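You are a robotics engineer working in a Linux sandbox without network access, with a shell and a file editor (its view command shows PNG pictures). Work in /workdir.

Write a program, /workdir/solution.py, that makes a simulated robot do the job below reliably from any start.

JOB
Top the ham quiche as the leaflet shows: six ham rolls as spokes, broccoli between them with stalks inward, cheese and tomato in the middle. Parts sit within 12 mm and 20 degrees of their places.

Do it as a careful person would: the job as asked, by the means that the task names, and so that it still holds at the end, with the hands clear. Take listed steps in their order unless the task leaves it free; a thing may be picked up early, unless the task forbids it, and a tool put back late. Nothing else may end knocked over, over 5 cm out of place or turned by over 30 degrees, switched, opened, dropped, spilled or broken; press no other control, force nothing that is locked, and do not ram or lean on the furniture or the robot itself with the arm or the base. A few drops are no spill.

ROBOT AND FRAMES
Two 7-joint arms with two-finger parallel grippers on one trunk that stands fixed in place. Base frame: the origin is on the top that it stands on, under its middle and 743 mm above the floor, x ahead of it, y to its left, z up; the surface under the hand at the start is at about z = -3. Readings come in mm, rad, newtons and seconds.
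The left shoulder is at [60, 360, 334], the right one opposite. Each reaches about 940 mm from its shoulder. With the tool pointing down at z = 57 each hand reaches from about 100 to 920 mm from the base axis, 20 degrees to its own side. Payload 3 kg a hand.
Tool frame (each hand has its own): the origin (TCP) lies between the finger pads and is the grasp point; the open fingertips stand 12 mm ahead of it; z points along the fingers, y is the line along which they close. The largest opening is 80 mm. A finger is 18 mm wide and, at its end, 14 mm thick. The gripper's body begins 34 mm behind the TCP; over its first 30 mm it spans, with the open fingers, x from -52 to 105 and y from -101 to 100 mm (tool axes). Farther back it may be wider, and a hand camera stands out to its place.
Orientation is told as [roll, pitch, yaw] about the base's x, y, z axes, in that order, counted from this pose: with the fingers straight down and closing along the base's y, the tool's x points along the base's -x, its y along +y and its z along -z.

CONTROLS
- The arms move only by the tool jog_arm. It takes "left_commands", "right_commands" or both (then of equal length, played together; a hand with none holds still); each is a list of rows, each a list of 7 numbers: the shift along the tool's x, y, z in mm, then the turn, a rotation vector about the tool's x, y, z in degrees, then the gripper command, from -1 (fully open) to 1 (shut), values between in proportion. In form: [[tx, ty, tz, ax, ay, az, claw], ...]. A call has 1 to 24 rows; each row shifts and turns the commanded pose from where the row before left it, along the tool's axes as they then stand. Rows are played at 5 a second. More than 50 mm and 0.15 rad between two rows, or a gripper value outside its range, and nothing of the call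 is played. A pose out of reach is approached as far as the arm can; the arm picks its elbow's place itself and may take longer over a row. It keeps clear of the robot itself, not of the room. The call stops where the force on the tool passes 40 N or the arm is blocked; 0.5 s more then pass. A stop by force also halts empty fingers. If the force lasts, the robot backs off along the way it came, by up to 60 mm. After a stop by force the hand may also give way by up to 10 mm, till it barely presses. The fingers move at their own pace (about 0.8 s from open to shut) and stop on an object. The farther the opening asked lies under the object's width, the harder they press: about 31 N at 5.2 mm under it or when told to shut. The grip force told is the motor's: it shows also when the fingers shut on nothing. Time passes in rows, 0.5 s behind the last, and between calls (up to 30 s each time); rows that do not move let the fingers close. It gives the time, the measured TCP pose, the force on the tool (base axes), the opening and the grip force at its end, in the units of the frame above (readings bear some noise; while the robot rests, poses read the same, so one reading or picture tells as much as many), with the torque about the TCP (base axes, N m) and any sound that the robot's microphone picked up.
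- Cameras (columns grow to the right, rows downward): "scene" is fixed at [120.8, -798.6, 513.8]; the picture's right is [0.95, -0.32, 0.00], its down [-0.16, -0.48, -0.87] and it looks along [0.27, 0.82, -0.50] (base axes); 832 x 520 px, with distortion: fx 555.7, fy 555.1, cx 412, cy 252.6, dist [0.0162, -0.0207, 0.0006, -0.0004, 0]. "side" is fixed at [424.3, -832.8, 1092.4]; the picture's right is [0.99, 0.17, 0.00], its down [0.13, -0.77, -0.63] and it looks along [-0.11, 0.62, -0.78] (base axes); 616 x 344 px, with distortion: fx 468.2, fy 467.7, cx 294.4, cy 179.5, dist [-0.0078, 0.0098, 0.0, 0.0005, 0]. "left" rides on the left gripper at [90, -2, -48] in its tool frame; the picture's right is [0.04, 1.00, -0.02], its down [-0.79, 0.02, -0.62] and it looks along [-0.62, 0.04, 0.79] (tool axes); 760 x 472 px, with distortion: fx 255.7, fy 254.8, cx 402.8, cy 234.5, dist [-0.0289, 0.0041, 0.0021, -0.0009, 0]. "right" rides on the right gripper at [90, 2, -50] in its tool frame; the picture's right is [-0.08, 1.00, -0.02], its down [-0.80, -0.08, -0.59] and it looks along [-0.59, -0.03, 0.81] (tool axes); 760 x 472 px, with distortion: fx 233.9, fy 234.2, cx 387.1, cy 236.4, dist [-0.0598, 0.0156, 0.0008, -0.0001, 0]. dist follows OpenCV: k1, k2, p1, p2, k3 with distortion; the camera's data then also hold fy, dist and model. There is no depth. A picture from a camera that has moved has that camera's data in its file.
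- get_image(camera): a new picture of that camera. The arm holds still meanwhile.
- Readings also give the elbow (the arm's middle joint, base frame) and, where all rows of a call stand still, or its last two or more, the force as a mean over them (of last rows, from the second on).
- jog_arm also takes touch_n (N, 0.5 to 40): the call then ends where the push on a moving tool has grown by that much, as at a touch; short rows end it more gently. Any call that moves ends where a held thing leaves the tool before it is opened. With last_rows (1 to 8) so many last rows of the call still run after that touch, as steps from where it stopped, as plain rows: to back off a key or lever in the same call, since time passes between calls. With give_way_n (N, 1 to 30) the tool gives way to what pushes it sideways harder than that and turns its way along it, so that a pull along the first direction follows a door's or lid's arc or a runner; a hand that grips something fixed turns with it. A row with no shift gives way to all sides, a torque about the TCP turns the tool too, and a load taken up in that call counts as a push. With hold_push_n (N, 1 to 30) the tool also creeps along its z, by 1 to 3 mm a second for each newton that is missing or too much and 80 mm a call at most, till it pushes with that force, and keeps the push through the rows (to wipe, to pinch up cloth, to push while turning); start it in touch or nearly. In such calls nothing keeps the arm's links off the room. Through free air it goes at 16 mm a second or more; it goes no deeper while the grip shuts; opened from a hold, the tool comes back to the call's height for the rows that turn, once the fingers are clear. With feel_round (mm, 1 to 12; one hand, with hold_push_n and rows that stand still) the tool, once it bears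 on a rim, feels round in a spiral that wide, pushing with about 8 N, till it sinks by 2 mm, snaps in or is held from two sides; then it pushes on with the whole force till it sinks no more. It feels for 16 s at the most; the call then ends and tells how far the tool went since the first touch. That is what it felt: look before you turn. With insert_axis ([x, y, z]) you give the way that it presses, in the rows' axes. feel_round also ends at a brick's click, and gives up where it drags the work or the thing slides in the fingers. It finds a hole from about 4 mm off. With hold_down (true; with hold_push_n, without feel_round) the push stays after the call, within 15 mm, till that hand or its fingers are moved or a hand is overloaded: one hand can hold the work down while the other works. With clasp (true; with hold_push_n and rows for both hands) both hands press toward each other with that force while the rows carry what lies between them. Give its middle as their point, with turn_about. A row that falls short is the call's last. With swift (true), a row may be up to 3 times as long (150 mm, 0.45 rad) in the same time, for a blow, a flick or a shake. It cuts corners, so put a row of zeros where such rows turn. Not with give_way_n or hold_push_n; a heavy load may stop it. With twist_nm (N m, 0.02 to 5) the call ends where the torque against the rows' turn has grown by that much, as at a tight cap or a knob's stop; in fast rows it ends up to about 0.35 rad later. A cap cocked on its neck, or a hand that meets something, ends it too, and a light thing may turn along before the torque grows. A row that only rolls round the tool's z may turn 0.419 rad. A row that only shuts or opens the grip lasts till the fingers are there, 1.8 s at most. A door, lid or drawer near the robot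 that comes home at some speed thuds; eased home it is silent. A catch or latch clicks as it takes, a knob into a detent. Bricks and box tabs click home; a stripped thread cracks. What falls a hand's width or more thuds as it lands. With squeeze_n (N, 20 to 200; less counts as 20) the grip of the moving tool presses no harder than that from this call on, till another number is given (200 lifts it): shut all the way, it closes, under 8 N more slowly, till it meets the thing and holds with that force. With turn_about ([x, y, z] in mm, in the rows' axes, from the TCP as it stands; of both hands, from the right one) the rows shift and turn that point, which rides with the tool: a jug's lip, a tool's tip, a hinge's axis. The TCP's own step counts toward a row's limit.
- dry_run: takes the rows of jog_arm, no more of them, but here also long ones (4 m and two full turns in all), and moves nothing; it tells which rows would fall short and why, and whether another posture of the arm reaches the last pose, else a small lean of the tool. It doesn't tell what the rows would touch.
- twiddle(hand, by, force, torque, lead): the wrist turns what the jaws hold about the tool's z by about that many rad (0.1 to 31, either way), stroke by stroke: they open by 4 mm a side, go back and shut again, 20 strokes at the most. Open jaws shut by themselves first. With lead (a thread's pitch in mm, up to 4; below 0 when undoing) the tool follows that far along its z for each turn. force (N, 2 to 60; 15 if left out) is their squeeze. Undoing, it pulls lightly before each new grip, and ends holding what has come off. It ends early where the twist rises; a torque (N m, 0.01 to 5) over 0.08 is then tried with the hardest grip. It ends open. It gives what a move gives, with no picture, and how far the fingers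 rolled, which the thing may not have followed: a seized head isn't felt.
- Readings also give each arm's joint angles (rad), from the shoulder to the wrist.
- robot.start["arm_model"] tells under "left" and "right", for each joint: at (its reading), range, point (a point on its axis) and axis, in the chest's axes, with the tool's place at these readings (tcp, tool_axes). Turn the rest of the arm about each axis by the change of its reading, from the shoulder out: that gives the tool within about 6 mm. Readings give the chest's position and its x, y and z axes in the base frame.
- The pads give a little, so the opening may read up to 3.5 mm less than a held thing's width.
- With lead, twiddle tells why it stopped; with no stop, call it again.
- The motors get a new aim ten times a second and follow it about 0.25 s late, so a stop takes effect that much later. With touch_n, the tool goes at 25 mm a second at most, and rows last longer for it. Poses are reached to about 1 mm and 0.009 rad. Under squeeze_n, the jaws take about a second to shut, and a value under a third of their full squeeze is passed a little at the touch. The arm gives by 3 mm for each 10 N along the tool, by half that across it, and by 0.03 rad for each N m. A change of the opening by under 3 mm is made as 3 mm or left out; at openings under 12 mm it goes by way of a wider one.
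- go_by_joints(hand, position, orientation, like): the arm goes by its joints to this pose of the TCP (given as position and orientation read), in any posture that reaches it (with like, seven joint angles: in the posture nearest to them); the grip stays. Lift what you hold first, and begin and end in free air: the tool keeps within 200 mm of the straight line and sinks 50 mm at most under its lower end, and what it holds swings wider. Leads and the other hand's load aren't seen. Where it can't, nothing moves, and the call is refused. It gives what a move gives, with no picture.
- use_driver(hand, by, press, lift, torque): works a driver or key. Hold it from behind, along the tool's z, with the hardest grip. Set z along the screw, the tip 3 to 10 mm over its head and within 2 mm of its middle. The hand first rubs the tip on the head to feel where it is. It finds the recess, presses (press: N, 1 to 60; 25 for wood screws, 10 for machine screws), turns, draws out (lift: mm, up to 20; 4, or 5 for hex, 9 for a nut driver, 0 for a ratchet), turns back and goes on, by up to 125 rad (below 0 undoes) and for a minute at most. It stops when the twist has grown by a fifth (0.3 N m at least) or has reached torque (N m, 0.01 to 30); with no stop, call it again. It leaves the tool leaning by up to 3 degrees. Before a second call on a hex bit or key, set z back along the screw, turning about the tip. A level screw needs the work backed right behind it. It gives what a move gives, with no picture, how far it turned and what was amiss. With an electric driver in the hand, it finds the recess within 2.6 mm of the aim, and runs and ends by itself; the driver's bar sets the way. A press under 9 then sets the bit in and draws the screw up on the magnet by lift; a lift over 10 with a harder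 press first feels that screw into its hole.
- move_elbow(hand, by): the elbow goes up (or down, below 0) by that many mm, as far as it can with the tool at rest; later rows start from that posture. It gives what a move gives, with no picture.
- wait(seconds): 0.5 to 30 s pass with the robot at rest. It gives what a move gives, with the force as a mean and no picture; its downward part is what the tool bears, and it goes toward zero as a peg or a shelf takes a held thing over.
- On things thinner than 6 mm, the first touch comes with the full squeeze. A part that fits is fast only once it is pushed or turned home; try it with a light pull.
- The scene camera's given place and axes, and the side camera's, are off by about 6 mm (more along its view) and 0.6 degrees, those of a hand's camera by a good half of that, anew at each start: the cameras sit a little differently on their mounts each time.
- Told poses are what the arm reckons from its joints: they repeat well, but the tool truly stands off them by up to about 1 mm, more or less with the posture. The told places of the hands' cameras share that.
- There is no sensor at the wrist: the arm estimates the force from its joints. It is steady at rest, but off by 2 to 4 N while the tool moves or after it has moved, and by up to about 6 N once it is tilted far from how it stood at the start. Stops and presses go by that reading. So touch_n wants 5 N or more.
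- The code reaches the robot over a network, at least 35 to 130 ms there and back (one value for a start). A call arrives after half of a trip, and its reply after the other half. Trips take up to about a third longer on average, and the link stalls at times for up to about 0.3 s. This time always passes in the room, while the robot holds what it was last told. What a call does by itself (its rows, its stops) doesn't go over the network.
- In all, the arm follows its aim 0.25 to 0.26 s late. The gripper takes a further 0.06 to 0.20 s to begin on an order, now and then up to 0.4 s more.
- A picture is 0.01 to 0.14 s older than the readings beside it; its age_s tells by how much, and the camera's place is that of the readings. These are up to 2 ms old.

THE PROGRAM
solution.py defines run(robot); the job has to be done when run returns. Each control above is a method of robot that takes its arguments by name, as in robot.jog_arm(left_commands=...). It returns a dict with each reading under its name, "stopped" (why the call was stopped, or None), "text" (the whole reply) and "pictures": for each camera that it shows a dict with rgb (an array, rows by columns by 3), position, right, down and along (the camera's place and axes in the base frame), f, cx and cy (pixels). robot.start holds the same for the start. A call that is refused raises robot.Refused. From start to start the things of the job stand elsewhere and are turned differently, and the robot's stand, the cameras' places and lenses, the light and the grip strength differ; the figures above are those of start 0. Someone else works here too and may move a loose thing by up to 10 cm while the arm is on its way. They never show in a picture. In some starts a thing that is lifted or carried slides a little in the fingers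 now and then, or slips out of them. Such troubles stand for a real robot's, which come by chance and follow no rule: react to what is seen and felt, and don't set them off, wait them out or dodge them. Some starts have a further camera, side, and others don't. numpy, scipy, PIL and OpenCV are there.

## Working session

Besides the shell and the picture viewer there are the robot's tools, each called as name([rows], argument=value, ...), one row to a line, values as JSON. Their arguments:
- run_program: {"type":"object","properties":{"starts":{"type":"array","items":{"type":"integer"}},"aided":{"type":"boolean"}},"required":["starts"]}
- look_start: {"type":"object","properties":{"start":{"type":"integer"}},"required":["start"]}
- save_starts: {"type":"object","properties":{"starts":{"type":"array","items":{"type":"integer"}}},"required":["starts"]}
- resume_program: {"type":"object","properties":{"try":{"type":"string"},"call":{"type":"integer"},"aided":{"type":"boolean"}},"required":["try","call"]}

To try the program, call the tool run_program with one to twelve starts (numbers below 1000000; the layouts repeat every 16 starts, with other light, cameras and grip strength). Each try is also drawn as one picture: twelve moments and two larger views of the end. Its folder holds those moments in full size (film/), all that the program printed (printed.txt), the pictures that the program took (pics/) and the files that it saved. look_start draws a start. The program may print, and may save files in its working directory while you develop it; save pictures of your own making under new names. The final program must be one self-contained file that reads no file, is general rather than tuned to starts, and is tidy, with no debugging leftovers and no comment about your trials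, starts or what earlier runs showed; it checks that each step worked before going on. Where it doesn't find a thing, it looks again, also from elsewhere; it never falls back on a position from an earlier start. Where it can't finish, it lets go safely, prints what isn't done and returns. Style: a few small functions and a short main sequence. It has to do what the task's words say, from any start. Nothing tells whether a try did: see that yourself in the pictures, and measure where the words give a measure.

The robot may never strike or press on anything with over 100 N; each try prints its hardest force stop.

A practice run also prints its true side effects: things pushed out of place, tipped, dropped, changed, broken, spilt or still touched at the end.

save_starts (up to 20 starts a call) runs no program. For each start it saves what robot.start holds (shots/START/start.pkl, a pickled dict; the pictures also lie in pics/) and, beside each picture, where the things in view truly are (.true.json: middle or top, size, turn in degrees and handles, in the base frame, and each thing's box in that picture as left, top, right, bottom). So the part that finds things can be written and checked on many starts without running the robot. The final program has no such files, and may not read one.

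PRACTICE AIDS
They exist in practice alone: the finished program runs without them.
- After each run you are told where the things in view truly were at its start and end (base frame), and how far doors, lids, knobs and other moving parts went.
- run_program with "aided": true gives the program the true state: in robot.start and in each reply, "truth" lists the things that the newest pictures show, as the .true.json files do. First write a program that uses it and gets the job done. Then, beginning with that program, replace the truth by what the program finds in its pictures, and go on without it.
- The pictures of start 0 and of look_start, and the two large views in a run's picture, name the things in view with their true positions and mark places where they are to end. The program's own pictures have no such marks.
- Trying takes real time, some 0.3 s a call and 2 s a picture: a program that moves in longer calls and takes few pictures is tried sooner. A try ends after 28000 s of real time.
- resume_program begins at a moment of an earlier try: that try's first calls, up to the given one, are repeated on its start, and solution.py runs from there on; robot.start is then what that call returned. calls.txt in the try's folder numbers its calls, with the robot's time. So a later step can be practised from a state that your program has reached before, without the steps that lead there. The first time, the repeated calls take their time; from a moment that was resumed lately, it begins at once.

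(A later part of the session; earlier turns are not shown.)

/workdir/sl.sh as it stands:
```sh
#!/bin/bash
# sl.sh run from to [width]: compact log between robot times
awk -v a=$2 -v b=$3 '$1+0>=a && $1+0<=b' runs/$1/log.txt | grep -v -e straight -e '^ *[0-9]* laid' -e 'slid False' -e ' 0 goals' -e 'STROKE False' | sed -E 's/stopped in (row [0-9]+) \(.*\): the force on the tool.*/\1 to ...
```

```bash
cd /workdir && sed -n 1,420p core.py
```

```text
"""Tops the ham quiche in the leaflet's order: cheese, florets, ham rolls, tomato.

Lengths are mm and angles degrees, in the base frame. A hand's pose is
[x, y, z, yaw, pitch], where pitch leans the hand about its closing line.
"""
from collections import namedtuple
from dataclasses import dataclass, replace
from itertools import combinations, product

import cv2
import numpy as np
from numpy.linalg import norm
from scipy import ndimage
from scipy.optimize import least_squares
from scipy.spatial import cKDTree
from scipy.spatial.transform import Rotation


class Trouble(Exception):
    """A step did not go as planned."""


# ---------------------------------------------------------------- geometry

def wrap(angle, period=360):
    return (angle + period / 2) % period - period / 2


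def turned(points, yaw):
    cos, sin = np.cos(np.radians(yaw)), np.sin(np.radians(yaw))
    return np.asarray(points, float) @ [[cos, sin, 0], [-sin, cos, 0], [0, 0, 1]]


def apart(a, b):
    """Distance as seen from above."""
    return norm(np.asarray(a)[..., :2] - np.asarray(b)[..., :2], axis=-1)


def bearing(start, goal):
    return np.degrees(np.arctan2(goal[1] - start[1], goal[0] - start[0]))


def grid(middle, count, step):
    """A level square of points, count steps to each side of middle."""
    x, y = np.mgrid[-count:count + 1, -count:count + 1] * step
    return np.dstack([x, y, 0 * x]) + np.asarray(middle, float)


def axes(pose):
    return Rotation.from_euler("yz", [pose[4], pose[3]], degrees=True).as_matrix() * [-1, 1, -1]


def standing(*rings):
    """A body round the z axis, from (radius, z)."""
    a = np.linspace(0, 2 * np.pi, 64, endpoint=False)
    return np.array([np.c_[r * np.cos(a), r * np.sin(a), z + 0 * a] for r, z in rings])


def lying(*rings):
    """A body round the x axis, from (x, half width, half height)."""
    a = np.linspace(0, 2 * np.pi, 24, endpoint=False)
    return np.array([np.c_[x + 0 * a, w * np.cos(a), h * np.sin(a)] for x, w, h in rings])


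# ---------------------------------------------------------------- the things

# A pinch `along` the part's axis from its middle, with the hand turned from that axis.
Grip = namedtuple("Grip", "along turn width risk")


@dataclass(eq=False, repr=False)
class Kind:
    name: str
    shape: np.ndarray       # rings of points round its middle
    level: float            # height of its middle over what it lies on
    hue: tuple = (-200, 200)
    saturation: tuple = (-1, 2)
    brightness: tuple = (-1, 2)
    speckle: float = 9      # the most that its surface shows
    grain: float = 0        # how much edges that cross its length count against a match
    least: float = .53      # the score that a match needs
    period: int = 1         # the turn after which it looks the same
    grips: list = ()
    squeeze: float = 0      # the jaws are asked to close this far under its width; 0 if it bears their shutting
    count: int = 1
    radius: float = 0       # of its places on the quiche
    azimuth: float = 0      # of the first of them


@dataclass(eq=False)
class Thing:
    kind: Kind
    at: np.ndarray
    yaw: float = 0
    score: float = 0

    def spot(self, along):
        return self.at + turned([along, 0, 0], self.yaw)

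    def surface(self):
        rings = self.kind.shape
        return self.at + turned(np.linspace(rings[:-1], rings[1:], 30 // len(rings)), self.yaw).reshape(-1, 3)

    def near(self, other, distance, angle):
        return apart(self.at, other.at) < distance and abs(wrap(self.yaw - other.yaw, self.kind.period)) < angle


def of(kind, things):
    return [thing for thing in things if thing.kind is kind]


def round_grips(width):
    return [Grip(0, turn, width, 0) for turn in range(0, 180, 15)]


STALK = Grip(-12, 0, 9.2, 30)
CHEESE = Kind("cheese round", standing((21, -5.5), (21, 5.5)), 6.5,
              saturation=(-1, .3), brightness=(.35, 2), least=.57, grips=round_grips(42.2), squeeze=3.2)
TOMATO = Kind("tomato half", standing((15, -8.5), (14.5, -3), (11, 3.5), (4, 8.5)), 8.5,
              hue=(-11, 21), saturation=(.62, 2), grips=round_grips(29), squeeze=5)
FLORET = Kind("broccoli floret", lying((-19.5, 4.5, 4.5), (-7, 4.5, 4.5), (0, 8, 6), (4, 12.5, 8), (9, 13.7, 8.5),
                                       (15, 11, 7), (19.5, 4, 3)) - [0, 0, 1.5], 8.5,
              hue=(52, 118), saturation=(.3, 2), brightness=(-1, .9), period=360, count=6, radius=59.5,
              grips=[Grip(5.5, 0, 26.7, 0), Grip(5.5, 10, 26.7, 2), Grip(5.5, -10, 26.7, 2), Grip(0, 90, 38.5, 3),
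                     Grip(8, 30, 25.5, 10), Grip(8, -30, 25.5, 10), STALK])
HAM = Kind("ham roll", lying((-26, 8.7, 8), (26, 8.7, 8)), 8,
           hue=(-50, 24), saturation=(.03, .65), speckle=.075, grain=.7, least=.58,
           period=180, count=6, radius=54, azimuth=30,
           grips=[Grip(along, 0, 18.5, abs(along) / 5) for along in (0, 10, -10)], squeeze=3.2)
QUICHE = Kind("quiche", standing((84.5, 0), (84.5, 0)), 22.5, hue=(-55, 15), saturation=(.15, 2))
TIN_RIM = Kind("rim of the tin", standing((116, 0), (116, 0)), 41.5, least=.5)
PLATE = Kind("plate", standing((135.5, 0), (135.5, 0)), 24, hue=(162, 212), saturation=(.35, 2), least=.38)
BOARD = Kind("board", np.array([[(130, 95, z), (-130, 95, z), (-130, -95, z), (130, -95, z)] for z in (-5, 5)]), 5,
             hue=(93, 177), saturation=(.1, 2), least=.42, period=180)
ORDER = CHEESE, FLORET, HAM, TOMATO

FILLING = 26.5                                                      # its height over the table
PROFILES = {QUICHE: ([86, 88, 95, 98, 118], [FILLING, 28.5, 43.5, 47, 47]),  # radii, heights
            PLATE: ([95, 101, 112, 136], [4, 10, 25, 25])}
OUTSET = {FLORET: 3.5, HAM: 2}  # they go this much farther out, to leave room for the fingers and the cheese
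LEEWAY = 43                     # a dish may be left this far from where it stood
DISH = {CHEESE: BOARD, FLORET: PLATE, HAM: BOARD, TOMATO: BOARD}


# ---------------------------------------------------------------- seeing

CLEAR_ROWS = 300    # the fingers show in the rows below


def slopes(image):
    return cv2.Sobel(image, cv2.CV_32F, 1, 0, scale=1 / 8) + 1j * cv2.Sobel(image, cv2.CV_32F, 0, 1, scale=1 / 8)


def features(rgb, kind):
    """For each pixel its edge (direction as a doubled angle, and strength) and how well its colour suits kind."""
    rgb = cv2.GaussianBlur(rgb.astype(np.float32), (0, 0), .8)
    slope = slopes(np.log(rgb + 15))
    edge, strength = (slope ** 2).sum(2), (abs(slope) ** 2).sum(2)
    speckle = np.sqrt(abs(ndimage.gaussian_filter(strength, 1.2) - abs(ndimage.gaussian_filter(edge, 1.2))))
    edge /= strength + .004
    hue, saturation, brightness = cv2.split(cv2.cvtColor(rgb / 255, cv2.COLOR_RGB2HSV))
    margins = [(np.ptp(kind.hue) / 2 - abs(wrap(hue - np.mean(kind.hue)))) / 100, kind.speckle - speckle,
               saturation - kind.saturation[0], kind.saturation[1] - saturation,
               brightness - kind.brightness[0], kind.brightness[1] - brightness]
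    colour = np.clip(.5 + 10 * np.min(margins, 0), 0, 1)
    return np.dstack([edge.real, edge.imag, abs(edge), colour]).astype(np.float32)


def template(kind, yaw, slant, count, step):
    """Weights for features() that score 1 on a perfect outline of kind, seen at a slant."""
    rings = turned(kind.shape, yaw)
    rings = (rings[..., :2] - rings[..., 2:] * slant)[..., ::-1] / step + count
    rings = np.int32(np.round((3 * rings + 1) * 16))
    inside = np.zeros((6 * count + 3,) * 2, np.float32)
    for pair in zip(rings, rings[1:]):
        cv2.fillConvexPoly(inside, cv2.convexHull(np.vstack(pair)), 1, shift=4)
    inside = cv2.resize(inside, (2 * count + 1,) * 2, interpolation=cv2.INTER_AREA)
    outside = cv2.dilate(inside, np.ones((7, 7))) - inside
    edge = slopes(cv2.GaussianBlur(inside, (0, 0), .6)) ** 2
    core = cv2.erode(inside, np.ones((3, 3)))
    grain = kind.grain * core / core.sum()
    edge = edge / abs(edge).sum() + grain * np.exp(-2j * np.radians(yaw))
    colour = inside / inside.sum() - .6 * outside / outside.sum()
    return np.dstack([edge.real, edge.imag, -grain, colour]).astype(np.float32) / 2


class View:
    """A picture of a hand camera, whose told place and axes are put right by `mount`."""

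    def __init__(self, picture, mount):
        self.rgb, self.dist = picture["rgb"], np.array(picture["dist"], float)
        self.lens = np.array([[picture["f"], 0, picture["cx"]], [0, picture["fy"], picture["cy"]], [0, 0, 1]])
        told = np.array([picture["right"], picture["down"], picture["along"]]).T
        self.eye = picture["position"] + told @ mount[:3]
        self.axes = told @ Rotation.from_rotvec(mount[3:], degrees=True).as_matrix()

    def pixels(self, points):
        ray = (points - self.eye) @ self.axes
        flat = ray[..., :2] / np.maximum(ray[..., 2:], 1)
        r2 = np.minimum((flat ** 2).sum(-1, keepdims=True), 5)
        (k1, k2), skew = self.dist[:2], self.dist[[3, 2]]
        flat = flat * (1 + k1 * r2 + k2 * r2 ** 2 + 2 * flat @ skew[:, None]) + r2 * skew
        return np.float32(flat * self.lens.diagonal()[:2] + self.lens[:2, 2])

    def slant(self, point):
        return (self.eye - point)[:2] / (self.eye - point)[2]

    def sees(self, point):
        column, row = self.pixels(point)
        return 25 < column < self.rgb.shape[1] - 25 and 15 < row < CLEAR_ROWS and norm(self.slant(point)) < 1.2

    def features(self, points, kind):
        return features(cv2.remap(self.rgb, self.pixels(points), None, cv2.INTER_LINEAR), kind)

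    def matches(self, kind, middle, reach, step, least=-1):
        """What looks like kind within reach of middle and level with it, the best first."""
        size = int((norm(kind.shape, axis=2).max() + 6) / step) + 4
        points = grid(middle, reach // step + size, step)
        seen, points = self.features(points, kind), points[size:-size, size:-size]
        yaws = np.arange(0, kind.period, 4 if kind is BOARD else 6 * step)
        scores = np.array([cv2.matchTemplate(seen, template(kind, yaw, self.slant(middle), size, step), cv2.TM_CCORR)
                           for yaw in yaws])
        best, found = scores.max(0), []
        for i, j in np.argwhere((best == ndimage.maximum_filter(best, 30 // step)) & (best > least)):
            rows, columns = slice(max(i - 3, 0), i + 4), slice(max(j - 3, 0), j + 4)
            yaw = yaws[scores[:, i, j].argmax()]
            turns = wrap(yaws - yaw, kind.period)
            weights = np.exp((scores[:, rows, columns] - best[i, j]) / .03) * (abs(turns) < 20)[:, None, None]
            weights = weights / weights.sum(dtype=float)
            found.append(Thing(kind, np.tensordot(weights.sum(0), points[rows, columns]),
                               yaw + weights.sum((1, 2)) @ turns, best[i, j]))
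        return sorted(found, key=lambda thing: -thing.score)

    def refit(self, thing):
        return self.matches(thing.kind, thing.at, 18, 1)[0]


def distinct(things):
    """Of things that share a spot, the best."""
    kept = []
    for thing in sorted(things, key=lambda thing: -thing.score):
        if all(apart(thing.at, other.at) > 16 for other in kept):
            kept.append(thing)
    return kept


def triangulate(views, guess, least):
    """The guess, fitted in the views most nearly above it. It scores 0 unless two of them agree."""
    views = sorted((view for view in views if view.sees(guess.at)), key=lambda view: norm(view.slant(guess.at)))
    fits = sorted(((view, view.refit(guess)) for view in views[:4]), key=lambda pair: -pair[1].score)
    fits = [(view, fit) for view, fit in fits[:3] if fit.score > least]
    if len(fits) < 2:
        return replace(guess, score=0)
    lines = np.vstack([np.c_[np.eye(2), -view.slant(fit.at)] for view, fit in fits] + [[0, 0, .05]])
    shifts = np.concatenate([(fit.at - guess.at)[:2] for _, fit in fits] + [[0]])
    shift = np.linalg.lstsq(lines, shifts, rcond=None)[0]
    agreed = abs(lines @ shift - shifts).max() < 4 and -15 < shift[2] < 25
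    best, second = fits[0][1], fits[1][1]
    return replace(best, at=guess.at + shift, score=agreed * (best.score + second.score) / 2)


def shared_spots(pictures):
    """Rows of: the numbers of two pictures and, in each camera's axes, the ray to a spot that both show."""
    sift, found, rows = cv2.SIFT_create(2000, contrastThreshold=.015), [], []
    for view in (View(picture, np.zeros(6)) for picture in pictures):
        spots, looks = sift.detectAndCompute(view.rgb[:CLEAR_ROWS], None)
        flat = cv2.undistortPoints(cv2.KeyPoint_convert(spots) - .25, view.lens, view.dist)[:, 0]
        found.append((np.c_[flat, np.ones(len(flat))], looks))
    for (i, (rays_i, looks_i)), (j, (rays_j, looks_j)) in combinations(enumerate(found), 2):
        rows += [(i, j, *rays_i[a.queryIdx], *rays_j[a.trainIdx])
                 for a, b in cv2.BFMatcher().knnMatch(looks_i, looks_j, k=2) if a.distance < .7 * b.distance]
    return np.array(rows)


def calibrate(pictures):
    """The camera mount that makes the rays to shared spots meet, and the points where they do."""
    def meet(mount):
        views = [View(picture, mount) for picture in pictures]
        eyes, turns = np.array([view.eye for view in views]), np.array([view.axes for view in views])
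        i, j = spots[:, :2].astype(int).T
        a, b = np.einsum("nij,nj->ni", turns[i], spots[:, 2:5]), np.einsum("nij,nj->ni", turns[j], spots[:, 5:])
        across, way = np.cross(a, b), eyes[j] - eyes[i]
        points = eyes[i] + a * ((np.cross(way, b) * across).sum(1) / (across ** 2).sum(1))[:, None]
        depth = norm(points - eyes[i], axis=1) + norm(points - eyes[j], axis=1)
        return (way * across).sum(1) / norm(across, axis=1) * 500 / depth, points

    spots = shared_spots(pictures)
    miss, points = meet(np.zeros(6))
    spots = spots[(abs(miss) < 15) & (points[:, 2] > -60) & (points[:, 2] < 280)]
    mount = least_squares(lambda mount: np.r_[meet(mount)[0], mount / [3, 3, 3, .3, .3, .3]],
                          np.zeros(6), loss="soft_l1", f_scale=.3).x
    miss, points = meet(mount)
    return mount, points[abs(miss) < 1]


# ---------------------------------------------------------------- the arms

FEET = {"left": (60, 360), "right": (60, -360)}
# The hand as boxes in tool axes, each reaching back from its z.
FINGER = (9.5, 14.5, 12.5), (11, 21, -8), (11, 28, -17)                # half width, thickness, z
BODY = ((-17, 17, 101, -34), (-33, 33, 104, -50), (-52, 0, 18, -45),   # x from, x to, half of y, z
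        (0, 108, 22, -34), (-60, 60, 60, -110))


def room(pose, opening, points):
    """How far the nearest of the points is from the hand."""
    x, y, z = ((points - pose[:3]) @ axes(pose)).T
    out = abs(y) - opening / 2
    boxes = [(abs(x) - half, -out, out - thick, z - end) for half, thick, end in FINGER]
    boxes += [(low - x, x - high, abs(y) - half, z - end) for low, high, half, end in BODY]
    return np.max(boxes, axis=1).min(initial=30)


class Arm:
    def __init__(self, robot, name):
        self.robot, self.name, self.reply = robot, name, robot.start
        self.foot, self.side = FEET[name], np.sign(FEET[name][1])
        self.ready = np.array([350, 330 * self.side, 390, 0, 5.])
        self.parked = np.array([230, 650 * self.side, 400, 60 * self.side, 0.])
        self.home = np.array([330, -10 * self.side, 175, 0, 0.])    # here the upper arm stands upright
        self.opening, self.mount = 80, np.zeros(6)
        self.tried = []     # the holds tried since one last worked
        self.adopt_reading()

    def read(self, what):
        return np.array(self.reply[f"{self.name}_{what}"])

    def adopt_reading(self):
        roll, pitch, yaw = self.read("orientation")
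        self.pose = self.unwound([*self.read("position"), np.degrees(yaw), np.degrees(pitch)])
        self.axes = Rotation.from_euler("xyz", [roll, pitch, yaw]).as_matrix() * [-1, 1, -1]

    def twist(self, pose):
        """How far the wrist is turned from the middle of its range."""
        return wrap(pose[3] - bearing(self.foot, pose) + 45 * self.side)

    def unwound(self, pose):
        return np.array([*pose[:3], bearing(self.foot, pose) - 45 * self.side + self.twist(pose), pose[4]])

    def may_reach(self, pose):
        x, y, z = (pose[:3] - [*self.foot, 334]) @ axes(pose)
        shoulder_to_wrist = np.hypot(np.hypot(x, y) - 88, z - 207)
        return 214 < shoulder_to_wrist < 712 and abs(self.twist(pose)) + abs(pose[4]) < 150

    def rows(self, poses):
        rows, place, frame = [], self.pose[:3], self.axes
        for pose in poses:
            turn = Rotation.from_matrix(frame.T @ axes(pose)).as_rotvec(degrees=True)
            rows.append(np.r_[(pose[:3] - place) @ frame, turn, 1 - self.opening / 40].tolist())
            place, frame = pose[:3], axes(pose)
        return {f"{self.name}_commands": rows}

    def reaches(self, way):
        return "every row is in reach" in self.robot.dry_run(**self.rows(way))["text"]

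    def jog(self, poses, **options):
        self.reply = self.robot.jog_arm(**self.rows(poses), **options)
        self.pose, self.axes = poses[-1], axes(poses[-1])
        if self.reply["stopped"] or norm(self.read("position") - self.pose[:3]) > 12:
            self.adopt_reading()
            raise Trouble((self.reply["stopped"] or f"the {self.name} arm fell short").split(";")[0])

    def move(self, *way, step=45, **options):
        poses = [self.pose]
        for goal in map(self.unwound, way):
            change = goal - poses[-1]
            count = int(np.ceil(max(norm(change[:3]) / step, norm(change[3:]) / 7.5)))
            poses += list(np.linspace(poses[-1], goal, count + 1)[1:])
        poses = poses[1:] + poses[-1:] * 2
        for first in range(0, len(poses), 24):
            self.jog(poses[first:first + 24], **options)

    def straighten(self, pose):
        """Goes to pose by the joints, into the posture that has the elbow on top."""
        heading = np.radians(bearing(self.foot, pose)) * self.side
        self.reply = self.robot.go_by_joints(hand=self.name, position=pose[:3].tolist(),
                                             orientation=np.radians([0, pose[4], pose[3]]).tolist(),
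                                             like=[-heading, 0, 0, 2.5, 0, 1, -heading])
        self.adopt_reading()

    def lower(self, pose, slack):
        """Goes down to pose, or to a light touch at most slack above it."""
        back = self.pose[:3] - pose[:3]
        self.move(pose + np.r_[28 * back / norm(back), 0, 0])
        lag = np.r_[self.pose[:3] - self.read("position"), 0, 0]
        try:
            self.move(pose + lag, step=2, touch_n=7)
        except Trouble:
            if self.pose[2] > pose[2] + slack:
                raise

    def set_jaws(self, opening, **options):
        self.opening = float(np.clip(opening, 0, 80))
        self.jog([self.pose], **options)

    def holds(self):
        return self.read("grip_width") > 3 and self.read("grip_force") > 1.5

    def pinch(self, width, squeeze):
        """A soft part is held by the opening alone, as it would not bear even the lowest squeeze_n."""
        self.set_jaws(width - squeeze if squeeze else 0, squeeze_n=200 if squeeze else 20)

    def picture(self):
        return self.robot.get_image(camera=self.name)["pictures"][self.name]

    def look(self):
        return View(self.picture(), self.mount)

    def views(self, pictures):
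        return [View(picture, self.mount) for picture in pictures]

    def tour(self, poses):
        """Pictures from those of the poses that are in reach."""
        pictures = []
        for pose in map(self.unwound, poses):
            if self.reaches(np.linspace(self.pose, pose, 8)):
                self.move(pose)
                pictures.append(self.picture())
        return pictures
```

```bash
cd /workdir && sed -n 420,1000p core.py
```

```text
# ---------------------------------------------------------------- what lies where

class Scene:
    def __init__(self):
        self.table = 0.
        self.dishes = {}                # the quiche, the plate and the board
        self.laid = []                  # parts on the quiche
        self.sighted = []               # what looks like a part elsewhere
        self.glimpsed = []              # what may be a floret half under the plate
        self.tall = np.zeros((0, 3))    # points on the leaflet and other tall things
        self.phase = 0.                 # how the pattern is turned

    @property
    def middle(self):
        return self.dishes[QUICHE].at

    @property
    def loose(self):
        """The likeliest of the sighted parts, as many as the quiche lacks."""
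        sighted = sorted(self.sighted, key=lambda part: (self.may_be_print(part), -part.score))
        return [part for kind in ORDER for part in of(kind, sighted)[:kind.count - len(of(kind, self.laid))]]

    def ground(self, points, dishes=None):
        """Height of the table, the dishes and the robot's feet at these points."""
        heights = [140. * (apart(points, foot) < 72) for foot in FEET.values()]
        for dish in dishes or self.dishes.values():
            if dish.kind is BOARD:
                heights.append(10. * (abs(turned(points - dish.at, -dish.yaw))[..., :2] < [130, 95]).all(-1))
            else:
                heights.append(np.interp(apart(points, dish.at), *PROFILES[dish.kind], right=0))
        return self.table + np.max(heights, 0)

    def obstacles(self, middle, part=None):
        """Points of everything round middle but the part."""
        points = np.vstack([grid(middle, 25, 2).reshape(-1, 3), grid(middle, 25, 8).reshape(-1, 3)])
        points[:, 2] = self.ground(points)
        walls = [points - [0, 0, depth] for depth in (0, 10, 20, 35, 60, 90, 120)]
        parts = [other.surface() + [0, 0, 2.5] for other in self.loose + self.laid if other is not part]
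        points = np.vstack(walls + parts)
        return points[points[:, 2] > self.table]

    def covered(self, part):
        """Whether it lies under the rim of a dish."""
        return self.ground(part.surface()).max() > part.at[2] + 14

    def take_heights(self, clouds):
        """Finds the table's height and the tall things from the points that each camera saw."""
        self.table = np.mean([np.median(cloud[apart(cloud, self.middle) < 70, 2]) for cloud in clouds]) + 1 - FILLING
        points = np.vstack(clouds)
        tall = points[(points[:, 2] > 60) & (points[:, 0] > 150) & (self.ground(points) == self.table)]
        self.tall = tall[cKDTree(tall).query_ball_point(tall, 30, return_length=True) > 10]

    def take_stock(self, views, side):
        self.find_dishes(views, side)
        self.find_loose(views, side)

    def find_dishes(self, views, side):
        for kind in QUICHE, PLATE, BOARD:
            found = [(dish, view) for view in views
                     for dish in view.matches(kind, [300, view.eye[1], self.table + kind.level], 240, 4, kind.least)
                     if view.sees(dish.at)]
            if found:
                dish, view = max(found, key=lambda pair: pair[0].score - .2 * norm(pair[1].slant(pair[0].at)))
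                dish, known = view.matches(kind, dish.at, 12, 2)[0], self.dishes.get(kind)
                if not known or dish.score > known.score - (.15 if dish.at[1] * side > 0 else -.15):
                    self.dishes[kind] = dish

    def find_loose(self, views, side):
        """Finds the parts that lie on one side of the table."""
        found = []
        for kind in ORDER:
            guesses = distinct(guess for view in views
                               for guess in view.matches(kind, [*view.eye[:2], self.table + 13], 300, 2, .4)
                               if apart(guess.at, self.middle) > 105 and guess.at[1] * side > -30)
            found += [triangulate(views, guess, .85 * kind.least) for guess in guesses[:kind.count + 10]]
            if kind is FLORET:
                self.glimpsed = guesses + [guess for guess in self.glimpsed if guess.at[1] * side < 0]
        found = [part for part in found if part.score > part.kind.least and (apart(self.tall, part.at) > 40).all()]
        for part in found:
            floor, base = self.ground(part.surface()), part.at[2] - part.kind.level
            on_another = base > floor.max() + 10
            part.at[2] = (base - 3 if on_another else np.clip(base, floor.min(), floor.max())) + part.kind.level
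        self.sighted = distinct(found + [part for part in self.sighted if part.at[1] * side < 0])

    def may_be_print(self, part):
        """The plate's printed fruit can pass for anything but a floret."""
        return part.kind is not FLORET and PLATE in self.dishes and apart(part.at, self.dishes[PLATE].at) < 135

    def find_outline(self, view, outline, reach):
        return view.matches(outline, [*self.middle[:2], self.table + outline.level], reach, 2)[0]

    def check_quiche(self, view):
        if all(apart(self.find_outline(view, outline, 60).at, self.middle) > 10 for outline in (TIN_RIM, QUICHE)):
            raise Trouble("the quiche is not where it was")

    def follow_quiche(self, view):
        """The tin's rim places the quiche more surely than a survey, which gets its say only if the rim is lost."""
        quiche, rim = self.dishes[QUICHE], self.find_outline(view, TIN_RIM, 110)
        moved, quiche.score = apart(rim.at, quiche.at) > 10, 0
        if rim.score > TIN_RIM.least or not moved:
            quiche.at[:2], quiche.score = rim.at[:2], 1
        if moved:
            raise Trouble("the quiche is not where it was")

    def find_laid(self, view):
        self.follow_quiche(view)
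        self.laid = []
        for kind in ORDER:
            guesses = view.matches(kind, [*self.middle[:2], self.places(kind)[0].at[2]], 128, 1, .3)
            fits = [view.refit(guess) for guess in guesses if apart(guess.at, self.middle) < 126]
            on_filling = .33 if kind is HAM else .45    # ham has the filling's colour
            self.laid += distinct(part for part in fits if part.score > kind.least
                                  or (part.score > on_filling and apart(part.at, self.middle) < 78))[:kind.count]
        self.follow_turn()

    def follow_turn(self):
        """Turns the pattern along if the laid parts show that the quiche was turned."""
        turns = [wrap(part.yaw - part.kind.azimuth - self.phase, 60) for part in self.laid if part.kind.radius]
        common = np.exp(6j * np.radians(turns)).sum()
        if abs(common) > max(1.8, .7 * len(turns)) and abs(np.angle(common, deg=True)) > 6 * 6:
            self.phase += np.angle(common, deg=True) / 6

    def places(self, kind, farther=0):
        height = self.table + FILLING + kind.level + (2 * CHEESE.level if kind is TOMATO else 0)
        yaws = self.phase + kind.azimuth + 60 * np.arange(kind.count)
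        return [Thing(kind, turned([kind.radius + farther, 0, 0], yaw) + [*self.middle[:2], height], yaw)
                for yaw in yaws]

    def sits(self, part, place):
        """Until the ham comes there is room to correct a part, so the limits are tighter."""
        limits = (11, 18) if of(HAM, self.laid) else (8.5 if part.kind.radius else 5.5, 11)
        return part.kind is place.kind and part.near(place, *limits) and part.at[2] < place.at[2] + 8

    def open_places(self, kind):
        """Where parts of kind are still to be put. A place that a raised part hides may be filled, so it waits."""
        aims = [aim for aim, place in zip(self.places(kind, OUTSET.get(kind, 0)), self.places(kind))
                if not any(self.sits(part, place) for part in self.laid)]
        return [aim for aim in aims
                if not any(apart(part.at, aim.at) < 35 and part.at[2] > aim.at[2] + 4 for part in self.laid)] or aims

    def astray(self):
        return [part for part in self.laid if not any(self.sits(part, place) for place in self.places(part.kind))]

    def take_levels(self, views):
        """A part that went astray may lie on the crust or on another part, or only seem to be on the quiche."""
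        for part in self.astray():
            lowest = self.table + FILLING + part.kind.level
            guess = replace(part, at=part.at + (lowest + 10 - part.at[2]) * np.r_[views[0].slant(part.at), 1])
            fit = triangulate(views, guess, .35)
            if fit.score and abs(fit.at[2] - part.at[2]) > 4:
                part.at = np.r_[fit.at[:2], max(fit.at[2] - 2, lowest)]
            elif not fit.score and apart(part.at, self.middle) > 90:
                self.laid.remove(part)

    def spare(self, kind):
        """The parts of kind that lie badly on the quiche, or else those off it, the hardest to reach first."""
        return (of(kind, self.astray())
                or sorted(of(kind, self.loose), key=lambda part: apart(part.at, list(FEET.values())).min()))

    def resting_spots(self, part):
        """Free, flat spots for the part on its dish."""
        others, spots = [other.at for other in self.loose if other is not part], []
        for dish in of(DISH[part.kind], self.dishes.values()):
            for point in grid(dish.at, 3, 30).reshape(-1, 3):
                floor = self.ground(grid(point, 1, 28))
                if floor.min() == floor.max() > self.table and all(apart(point, at) > 50 for at in others):
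                    at = np.array([*point[:2], floor.max() + part.kind.level])
                    spots += [Thing(part.kind, at, yaw) for yaw in range(0, part.kind.period, 30)]
        return [spot for spot in spots if not spot.near(part, 40, 45)]

    def wanted_near(self, dish, kind, stand):
        """Spots beside the dish, or under the rim as it first stood, where a part of kind lies or may be hidden."""
        parts = of(kind, self.loose)
        if any(self.table < self.ground(part.at, [dish]) < part.at[2] for part in parts):
            return []   # what lies on the dish comes first
        spots = [part.at for part in parts if apart(part.at, dish.at) < 230]
        if kind is FLORET and len(parts + of(kind, self.laid)) < kind.count:
            spots += [guess.at for guess in self.glimpsed if 112 < apart(guess.at, dish.at) < 175][:2]
            spots += [stand + turned([125, 0, 0], yaw) for yaw in range(0, 360, 45)]
        return spots

    def slide_goals(self, dish, kind, stands):
        """Where the dish may go to leave such spots barer than it has so far, the best first."""
        others = [other for other in self.dishes.values() if other is not dish]
        in_the_way = np.vstack([self.tall, *(part.at for part in self.loose if DISH[part.kind] is not dish.kind)])
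        spots, found = self.wanted_near(dish, kind, stands[0]), []
        distances, turn = ((LEEWAY, 60, 80), 15) if dish.kind is PLATE else ((LEEWAY,), 90)
        for distance, yaw in product(distances, range(0, 360, turn)):
            goal = stands[0] + turned([distance, 0, 0], dish.yaw + yaw)
            gains = [max(apart(spot, goal) - apart(spot, stands).max(), 0) for spot in spots]
            if (max(gains, default=0) > 10 and (apart(in_the_way, goal) > 175).all()
                    and self.ground(replace(dish, at=goal).surface(), others).max() == self.table):
                found.append((distance, -sum(gains) - apart(goal, self.middle) / 10, goal))
        return [goal for *_, goal in sorted(found, key=lambda entry: entry[:2])]

    def above(self, pose):
        """The pose at carrying height: straight up or, where the arms' feet leave no room, back along the fingers."""
        up = -axes(pose)[:, 2] if pose[0] < FEET["left"][0] else np.array([0, 0, 1])
        return pose + np.r_[up / up[2] * max(self.table + 90 - pose[2], 0), 0, 0]

    def route(self, arm, start, goal):
        """A way to above goal: the hand turns upright in a lane between the robot and the leaflet."""
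        start, goal = arm.unwound(self.above(start)), arm.unwound(self.above(goal))
        lane = np.linspace(start, goal, 6) * [1, 1, 1, 1, 0]
        round_foot = arm.foot[0] + np.sqrt(np.maximum(305 ** 2 - (lane[:, 1] - arm.foot[1]) ** 2, 0))
        lane[:, 0] = np.maximum(round_foot, np.clip(self.middle[0], 275, 350))
        return [start, *lane, goal]

    def allows(self, arm, pose):
        """Whether the pose may be in reach and keeps off the leaflet and what stands behind it."""
        wrist = pose[:3] - 300 * axes(pose)[:, 2]
        return (arm.may_reach(pose) and arm.may_reach(self.above(pose))
                and wrist[0] < max(self.middle[0] + 200, pose[0] + 1)
                and room(pose, 80, self.tall[apart(self.tall, pose) < 300]) > 15)


# ---------------------------------------------------------------- choosing a hold

Hold = namedtuple("Hold", "grip flip pitch lift ahead")     # the fingertips' lift, and their shift across the pinch
Move = namedtuple("Move", "part hold pick_room place place_room")
PITCHES = 0, 10, 20, -15, 30, 40, 48, 53


def hand_pose(hold, part):
    """Where the hand is when it has this hold on the part."""
    yaw, lean = part.yaw + hold.grip.turn + hold.flip, np.radians(hold.pitch)
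    height = hold.lift - part.kind.level + 12.6 * np.cos(lean) + 9 * abs(np.sin(lean))
    return np.array([*(part.spot(hold.grip.along) + turned([hold.ahead, 0, height], yaw)), yaw, hold.pitch])


def bite(hold, part):
    """How far inside the edge of the pads the pinched spot lies."""
    pose = hand_pose(hold, part)
    x, _, z = (part.spot(hold.grip.along) - pose[:3]) @ axes(pose)
    return min(9 - abs(x), 12.5 - z)


def room_for(hold, part, obstacles):
    tips = part.at[2] - part.kind.level + hold.lift
    return room(hand_pose(hold, part), hold.grip.width, obstacles[obstacles[:, 2] > tips - 1])


def holds(scene, arm, part, most_risk):
    """The holds for which there is room, each with that room, the least risky first."""
    obstacles, found = scene.obstacles(part.at, part), []
    least_room = -2 if part in scene.laid else 1.5
    overhang = part.at[2] - part.kind.level - scene.ground(part.surface()).min()
    lifts = [5] if part.kind is HAM else np.arange(5, 2 - np.clip(overhang, 0, 8), -2.5)
    for hold in map(Hold._make, product(part.kind.grips, (0, 180), PITCHES, lifts, (0, 3, -3, 6, -6))):
        pose, depth = hand_pose(hold, part), bite(hold, part)
        if depth > 1.5 and scene.allows(arm, pose) and (free := room_for(hold, part, obstacles)) > least_room:
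            step = np.ptp(scene.ground(pose[:3] + np.outer([-.5, .5], hold.grip.width * axes(pose)[:, 1])))
            repeats = sum(3 * (old.grip == hold.grip) + (old[1:3] == hold[1:3]) for old in arm.tried)
            awkward = abs(hold.pitch) / 15 + abs(hold.ahead) / 8 + abs(arm.twist(pose)) / 200
            found.append((hold.grip.risk + awkward + 8 / depth + step / 2 + 40 / (free + 3) + repeats, hold, free))
    return [(hold, free) for risk, hold, free in sorted(found) if risk < most_risk]
< truncated lines 259-273 >
...les)) > 3:
                    pose = hand_pose(hold, goal)
                    awkward = (abs(arm.twist(pose)) + 2 * apart(goal.at, scene.middle)) / 100
                    found.append((15 / free + height / 2 + awkward, pose, free))
                    break
    return [(pose, free) for _, pose, free in sorted(found, key=lambda entry: entry[0])]


def stopovers(scene, arms, part):
    """The resting spots from which some arm, as upright as may be, can likely take the part on to an open place."""
    targets = [(place, scene.obstacles(place.at, part)) for place in scene.open_places(part.kind)]
    for pitch in 0, 20, 40:
        plain = [Hold(grip, flip, pitch, 5, 0) for grip in part.kind.grips if not grip.risk for flip in (0, 180)]
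        onward = [(arm, hold) for arm, hold in product(arms, plain) if set_downs(scene, arm, hold, targets)]
        if spots := [spot for spot in scene.resting_spots(part)
                     if any(scene.allows(arm, hand_pose(hold, spot)) for arm, hold in onward)]:
            return spots
    return []


def pushes(scene, arm, dish, goal):
    """The hand's first and last poses that slide a dish to goal: the plate from inside, the board from behind."""
    way = bearing(dish.at, goal)
    out, height = (90, 27) if dish.kind is PLATE else (turned(dish.surface() - dish.at, -way)[:, 0].min() - 11, 17)
    for pitch, flip in product((0, 15, 30), (0, 180)):
        start, end = (np.array([*(at + turned([out - gap, 0, 0], way))[:2], scene.table + height, way + flip, pitch])
                      for at, gap in ((dish.at, 14), (goal, 0)))
        if scene.allows(arm, start) and scene.allows(arm, end) and room(start, 24, scene.obstacles(start[:3])) > 1.5:
            yield start, end


def nudges(scene, arm, part):
    """The hand's first and last poses that draw a hemmed-in floret aside, with the fingers astride its stalk."""
    def crown_room(shift):
        moved = replace(part, at=part.at + shift)
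        return min(room_for(Hold(part.kind.grips[0], 0, 0, 2.5, 0), moved, obstacles), 12)

    obstacles = scene.obstacles(part.at, part)
    astride = [hand_pose(hold, part) for hold, _ in holds(scene, arm, part, np.inf) if hold.grip is STALK]
    shifts = sorted(turned(np.outer([20, -20, 30, -30, 40, -40], [0, 1, 0]), part.yaw), key=crown_room, reverse=True)
    for shift, start in product(shifts, astride[:8]):
        way = np.linspace(start, start + np.r_[shift, 0, 0], 5)
        if crown_room(shift) > max(crown_room(0), 2) + 4 and all(room(pose, 9, obstacles) > 1 for pose in way):
            yield start, way[-1]


# ---------------------------------------------------------------- the job

# x, y toward the arm's own side, pitch
SURVEY = ((340, 280, 8), (340, 480, 8), (230, 560, 28), (260, 450, 30),
          (260, 240, 30), (250, 120, 34), (270, -30, 28), (340, 70, 8))


class Cook:
    def __init__(self, robot):
        self.arms = [Arm(robot, name) for name in FEET]
        self.arm = None     # the one at work; the other is parked
        self.scene = Scene()
        self.stale = []     # the arms whose sides need a new survey
        self.stands = {}    # where a dish stood before each push

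    def travel(self, goal):
        self.arm.move(*self.scene.route(self.arm, self.arm.pose, goal))

    def use(self, arm):
        """Has this arm at work, in a good posture, and the other one parked."""
        if self.arm and abs(self.arm.read("joint angles")[2]) > .6:
            self.travel(self.arm.home)
            self.arm.straighten(self.arm.home + [0, 0, 90, 0, 0])
        if self.arm and arm is not self.arm:
            self.travel(self.arm.ready)
            self.arm.move(self.arm.parked)
        if arm and arm is not self.arm:
            arm.straighten(arm.ready)
        self.arm = arm

    def arm_beside(self, point):
        return min(self.arms, key=lambda arm: apart(point, arm.foot))

    def nearest_arms(self, point):
        return sorted(self.arms, key=lambda arm: apart(point, arm.foot) - 150 * (arm is self.arm))

    def facing_quiche(self, distance, yaw, pitch):
        """The pose in which the hand's camera has the quiche in the clear part of its picture."""
        pose = np.array([*self.scene.middle, yaw, pitch])
        pose[:3] -= axes(pose) @ [90 - .47 * distance, 0, .88 * distance - 49]
        return pose

    def survey_pictures(self):
        """Pictures of this arm's side of the table, and from beyond the dishes that stand there."""
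        arm, scene = self.arm, self.scene
        arm.opening = 80
        pictures = arm.tour([x, y * arm.side, 320, 0, pitch] for x, y, pitch in SURVEY)
        scene.find_dishes(arm.views(pictures), arm.side)
        dishes = sorted((dish.at for dish in scene.dishes.values() if dish.at[1] * arm.side > 0),
                        key=lambda at: abs(at[1]))
        return pictures + arm.tour([x + 80, y + aside * arm.side, 320, 0, 0]
                                   for x, y, _ in dishes for aside in (-70, 70))

    def calibrate_camera(self, pictures):
        """Adds pictures of the quiche and of what stands behind it. Returns the points that all of them show."""
        arm = self.arm
        behind = [[330, self.scene.middle[1] + y * arm.side, 330, 0, -25] for y in (-120, -20, 80)]
        about = [self.facing_quiche(distance, -yaw * arm.side, pitch)
                 for distance, yaw, pitch in ((230, -50, 0), (200, 100, 0), (260, 170, 5), (210, 0, 27))]
        arm.mount, points = calibrate(pictures + arm.tour(behind + about))
        return points

    def set_up(self):
        """Calibrates both hands' cameras and finds the table's height, the dishes, the parts and the leaflet."""
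        scene, pictures, clouds = self.scene, {}, {}
        for arm in self.arms:
            arm.move([*arm.pose[:2], 400, 0, 0])
        for arm in self.arms:
            arm.move(arm.ready, arm.parked)
        for arm in 2 * self.arms:
            if arm not in clouds:
                self.use(arm)
                pictures[arm] = self.survey_pictures()
                if QUICHE in scene.dishes:
                    clouds[arm] = self.calibrate_camera(pictures[arm])
        if len(clouds) < 2:
            raise Trouble("no quiche in sight")
        scene.take_heights(list(clouds.values()))
        for arm in self.arms:
            scene.take_stock(arm.views(pictures[arm]), arm.side)

    def survey(self, arm):
        self.use(arm)
        self.travel(arm.ready)
        self.scene.take_stock(arm.views(self.survey_pictures()), arm.side)

    def inspect(self):
        arm, pose = self.arm, self.facing_quiche(210, 0, 27)
        if norm(arm.pose - arm.unwound(pose)) > 5:
            self.travel(pose)
            arm.set_jaws(80)
        view = arm.look()
        self.scene.find_laid(view)
        if self.scene.astray():
            sides = [self.facing_quiche(230, 0, 20) + [28, y, 0, 0, 0] for y in (-65, 65)]
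            self.scene.take_levels([view, *arm.views(arm.tour(sides))])

    def let_go(self, gap):
        if self.arm.holds():
            self.arm.set_jaws(self.arm.read("grip_width") + 1 + gap)
        self.arm.move(self.scene.above(self.arm.pose), step=12)

    def confirm(self, part):
        """The loose part as it shows from close by."""
        fit = self.arm.look().refit(part)
        if fit.score < .62 * part.score or not fit.near(part, 7, 15 * len(self.arm.tried)):
            raise Trouble(f"the {part.kind.name} is not where it was")
        return replace(fit, at=(fit.at + part.at) / 2)

    def pick(self, move):
        """Takes hold of the part. A second try is less strict, as the part may lie tilted or on its edge."""
        arm, part, width = self.arm, move.part, move.hold.grip.width
        arm.opening = width + np.clip(move.pick_room, 5, 14)
        self.travel(hand_pose(move.hold, part))
        arm.lower(hand_pose(move.hold, part if part in self.scene.laid else self.confirm(part)), slack=2.5)
        arm.pinch(width, part.kind.squeeze)
        if not arm.holds() or abs(arm.read("grip_width") + 2 - width) > (4 if len(arm.tried) == 1 else 12):
            raise Trouble(f"the fingers got no proper hold of the {part.kind.name}")

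    def put(self, move):
        """Carries the held part over and lowers it; if that fails, takes it back."""
        arm, scene, origin = self.arm, self.scene, self.arm.pose
        try:
            arm.move(scene.above(origin), step=15)
            self.travel(move.place)
            if apart(move.place, scene.middle) < 100:
                scene.check_quiche(arm.look())
            if not arm.holds():
                raise Trouble(f"the {move.part.kind.name} slipped out")
            arm.lower(move.place, slack=9)
        except Trouble:
            if arm.holds():
                self.travel(origin)
                arm.lower(origin, slack=30)
            raise

    def plan(self, arm, part, targets, most_risk):
        """A Move of the part to one of the targets that this arm, put to work, can make; or None."""
        scene, out_of_reach = self.scene, set()
        options = holds(scene, arm, part, most_risk)
        targets = [(target, scene.obstacles(target.at, part)) for target in targets if options]
        for hold, pick_room in options:
            pick, posture = hand_pose(hold, part), (hold.grip.turn, hold.flip, hold.pitch, hold.ahead > 0)
            if posture not in out_of_reach and (ends := set_downs(scene, arm, hold, targets)[:10]):
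                self.use(arm)
                way = [*scene.route(arm, arm.pose, pick), pick]
                for place, place_room in ends if arm.reaches(way) else ():
                    if arm.reaches([*way, *scene.route(arm, pick, place), place]):
                        return Move(part, hold, pick_room, place, place_room)
                out_of_reach.add(posture)
        return None

    def find_move(self, kind, most_risk, stopover):
        for part in self.scene.spare(kind):
            targets = stopovers(self.scene, self.arms, part) if stopover else self.scene.open_places(kind)
            for arm in self.nearest_arms(part.at):
                if not self.scene.covered(part) and (move := self.plan(arm, part, targets, most_risk)):
                    return move
        return None

    def transfer(self, kind, most_risk, stopover=False):
        """Moves a spare part of kind to an open place, or to a stopover on its dish. False if no arm can."""
        if not (move := self.find_move(kind, most_risk, stopover)):
            return False
        self.arm.tried.append(move.hold)
        self.stale = [self.arm_beside(move.part.at)]
        try:
            self.pick(move)
            self.scene.sighted = [part for part in self.scene.sighted if part is not move.part]
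            self.put(move)
        finally:
            self.let_go(np.clip(move.place_room, 4, 10))
        self.arm.tried = []
        self.stale = [self.arm_beside(move.place)] if apart(move.place, self.scene.middle) > 100 else []
        return True

    def stroke(self, arm, thing, start, end, opening):
        """Pushes the thing along with the fingertips. False if the arm cannot get there."""
        self.use(arm)
        if not arm.reaches([*self.scene.route(arm, arm.pose, start), start, end]):
            return False
        self.stale, arm.opening = [self.arm_beside(thing.at)], opening
        self.travel(start)
        arm.lower(start, slack=1.5)
        arm.move(end, step=4, touch_n=12)
        arm.move(end + .1 * (start - end))
        return True

    def slide(self, dish, goals):
        """Pushes the dish to the first of the goals that an arm can get it to. False if there is none."""
        return any(self.stroke(arm, dish, *ends, opening=24) for goal, arm in product(goals, self.nearest_arms(dish.at))
                   for ends in pushes(self.scene, arm, dish, goal))

    def nudge(self, kind):
        parts = [part for part in self.scene.spare(kind) if STALK in kind.grips and not self.scene.covered(part)]
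        return any(self.stroke(arm, part, *ends, opening=15) for part in parts for arm in self.nearest_arms(part.at)
                   for ends in nudges(self.scene, arm, part))

    def make_way(self, kind):
        """Slides a dish away from a part that it hides or keeps the hand from."""
        if not (dish := self.scene.dishes.get(DISH[kind])):
            return False
        self.stands.setdefault(dish.kind, []).append(dish.at)
        return self.slide(dish, self.scene.slide_goals(dish, kind, self.stands[dish.kind]))

    def put_back(self, kind, stand):
        """Pushes a dish that was slid far back to where it stood."""
        for _ in range(4):
            dish = self.scene.dishes[kind]
            if apart(dish.at, stand) < LEEWAY + 2:
                return
            self.slide(dish, stand + turned([[0, 0, 0], [25, 0, 0]], bearing(stand, dish.at)))
            self.survey(self.arm_beside(stand))
        raise Trouble(f"the {kind.name} could not be pushed back")

    def step(self, kind):
        """The least risky step toward filling the places of kind. False if none is left to try."""
        return (any(self.transfer(kind, most_risk) for most_risk in (7.5, 10, 14))
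                or self.transfer(kind, 14, stopover=True) or self.make_way(kind) or self.nudge(kind)
                or any(self.transfer(kind, *way) for way in product((STALK.risk, np.inf), (False, True))))

    def complete(self, kind):
        """Fills the places of kind. After trouble, or with nothing left to try, it looks things over anew."""
        stuck = False
        for _ in range(3 * kind.count + 7):
            try:
                while self.stale:
                    self.survey(self.stale.pop(0))
                self.inspect()
                if not self.scene.open_places(kind):
                    return True
                if self.step(kind):
                    stuck = False
                elif stuck:
                    break
                else:
                    stuck, self.stale = True, self.nearest_arms(self.arm.foot)
            except (Trouble, self.arm.robot.Refused) as trouble:
                print(f"{kind.name}: {trouble}; looking again")
                self.stale = self.stale or [self.arm_beside(self.scene.middle)]
        return not self.scene.open_places(kind)


def top_quiche(cook):
    try:
        cook.set_up()
        # The second round puts right what was nudged in the first.
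        unfinished = next((kind for kind in 2 * ORDER if not cook.complete(kind)), None)
        for kind, stands in cook.stands.items():
            cook.put_back(kind, stands[0])
        if unfinished:
            raise Trouble(f"a {unfinished.name} could not be put in its place, and the later steps were left out")
    finally:
        cook.use(None)


def run(robot):
    try:
        top_quiche(Cook(robot))
        print("The quiche is topped.")
    except (Trouble, robot.Refused) as trouble:
        print(f"Not done: {trouble}")
```

```bash
cd /workdir && ./sl.sh 048_start231 470 600 220 | head -50; tail -30 runs/048_start231/calls.txt | cut -c1-250; tail -12 runs/048_start231/dry.txt | cut -c1-400
```

```text
  481   low [269.4,139.7,21,-15,0] F [0.1,-1.4,0.7] w 24 0
  486 STROKE True left p[196,159.4,18]0(0.68) [269,140,21,-15,0] [324,125]
  486 slid True
  510 loose 1 p[236,145.1,18]0(0.71) b[64.1,211,2.5]267(0.78)
  540 plan left b[64.1,211,2.5]267(0.78) 1 targets risk 14 False 7 dry 0s hort: row 16,17 (row 16: the arm would meet the other arm; short by
  540 plan left b[64.1,211,2.5]267(0.78) 51 targets risk 14 True 15 dry 0s 
  540 336 left b[64.1,211,2.5]267(0.78) (5.5,0) (0,40,2.5,0) room 2 -> [231,112,17,210,40] room 9.3
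  556   low [63.9,205.8,12,266.1,40] F [1,1.1,0] w 31.4 0.1
  558   grip 0 24.3 16.1
  570   low [231.2,112.3,17,210,40] F [0.3,-1.5,3.7] w 23.7 17.1
  579  left arm fell short ([275,15,157,-30,0],[296,21,156,-30,5],[-0.56,-0.68,1.53,2.58,1.09,1,-0.38],"left joints allow a turn about the tool's z of: [3.665,-2.443]")
  579 END real 1024s cpu 110s
320 540.6 s dry_run
321 540.7 s dry_run
322 541.5 s dry_run
323 541.6 s dry_run
324 541.6 s dry_run
325 541.7 s dry_run
326 541.7 s dry_run
327 541.8 s dry_run
328 541.9 s dry_run
329 541.9 s dry_run
330 542.0 s dry_run
331 542.0 s dry_run
332 542.1 s dry_run
333 542.1 s dry_run
334 542.2 s dry_run
335 542.3 s dry_run
336 542.3 s dry_run
337 550.2 s jog_arm
338 551.0 s jog_arm
339 551.0 s get_image
340 552.4 s jog_arm
341 556.3 s jog_arm
342 557.7 s jog_arm
343 559.9 s jog_arm
344 564.7 s jog_arm
345 566.4 s jog_arm
346 570.4 s jog_arm
347 571.4 s jog_arm
348 573.6 s jog_arm
349 578.9 s jog_arm
322 9 ('left', [64.0, 206.0, 12.0, 257.0, 40.0], [64.0, 206.0, 12.0, 257.0, 40.0]) left hand would fall short: row 8 (row 8: joint 2, 4 at its end (1 is at the shoulder); short by 139.0 mm and 0.367 rad; another posture of the arm reaches the last pose)
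324 18 ('left', [63.0, 203.0, 12.0, 257.0, 40.0], [265.0, 137.0, 17.0, 260.0, 40.0]) left hand would fall short: row 11, 17 (row 11: the arm would meet the robot's body; short by 9.0 mm and 0.017 rad; another posture of the arm reaches the last pose)
325 18 ('left', [63.0, 203.0, 12.0, 257.0, 40.0], [258.0, 111.0, 17.0, 200.0, 40.0]) left hand would fall short: row 11, 18 (row 11: the arm would meet the robot's body; short by 9.0 mm and 0.017 rad; another posture of the arm reaches the last pose)
326 18 ('left', [63.0, 203.0, 12.0, 257.0, 40.0], [261.0, 108.0, 17.0, 230.0, 40.0]) left hand would fall short: row 11, 17 (row 11: the arm would meet the robot's body; short by 9.0 mm and 0.017 rad; another posture of the arm reaches the last pose)
327 18 ('left', [63.0, 203.0, 12.0, 257.0, 40.0], [228.0, 111.0, 17.0, 200.0, 40.0]) left hand would fall short: row 11 (row 11: the arm would meet the robot's body; short by 9.0 mm and 0.017 rad; another posture of the arm reaches the last pose)
328 18 ('left', [63.0, 203.0, 12.0, 257.0, 40.0], [244.0, 115.0, 17.0, -10.0, 40.0]) left hand would fall short: row 11, 17 (row 11: the arm would meet the robot's body; short by 9.0 mm and 0.017 rad; another posture of the arm reaches the last pose)
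329 18 ('left', [63.0, 203.0, 12.0, 257.0, 40.0], [270.0, 137.0, 17.0, 290.0, 40.0]) left hand would fall short: row 11, 17, 18 (row 11: the arm would meet the robot's body; short by 9.0 mm and 0.017 rad; another posture of the arm reaches the last pose)
330 18 ('left', [63.0, 203.0, 12.0, 257.0, 40.0], [261.0, 138.0, 17.0, 230.0, 40.0]) left hand would fall short: row 11, 17, 18 (row 11: the arm would meet the robot's body; short by 9.0 mm and 0.017 rad; another posture of the arm reaches the last pose)
331 18 ('left', [63.0, 203.0, 12.0, 257.0, 40.0], [291.0, 138.0, 17.0, 230.0, 40.0]) left hand would fall short: row 11, 17, 18 (row 11: the arm would meet the robot's body; short by 9.0 mm and 0.017 rad; another posture of the arm reaches the last pose)
332 18 ('left', [63.0, 203.0, 12.0, 257.0, 40.0], [295.0, 137.0, 17.0, 260.0, 40.0]) left hand would fall short: row 11, 17 (row 11: the arm would meet the robot's body; short by 9.0 mm and 0.017 rad; another posture of the arm reaches the last pose)
333 18 ('left', [63.0, 203.0, 12.0, 257.0, 40.0], [243.0, 110.0, 17.0, 320.0, 40.0]) left hand would fall short: row 11, 17 (row 11: the arm would meet the robot's body; short by 9.0 mm and 0.017 rad; another posture of the arm reaches the last pose)
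335 18 ('left', [64.0, 206.0, 12.0, 267.0, 40.0], [266.0, 140.0, 17.0, 270.0, 40.0]) left hand would fall short: row 17 (row 17: the arm would meet the robot's body; short by 4.0 mm and 0.332 rad; another posture of the arm reaches the last pose)
```

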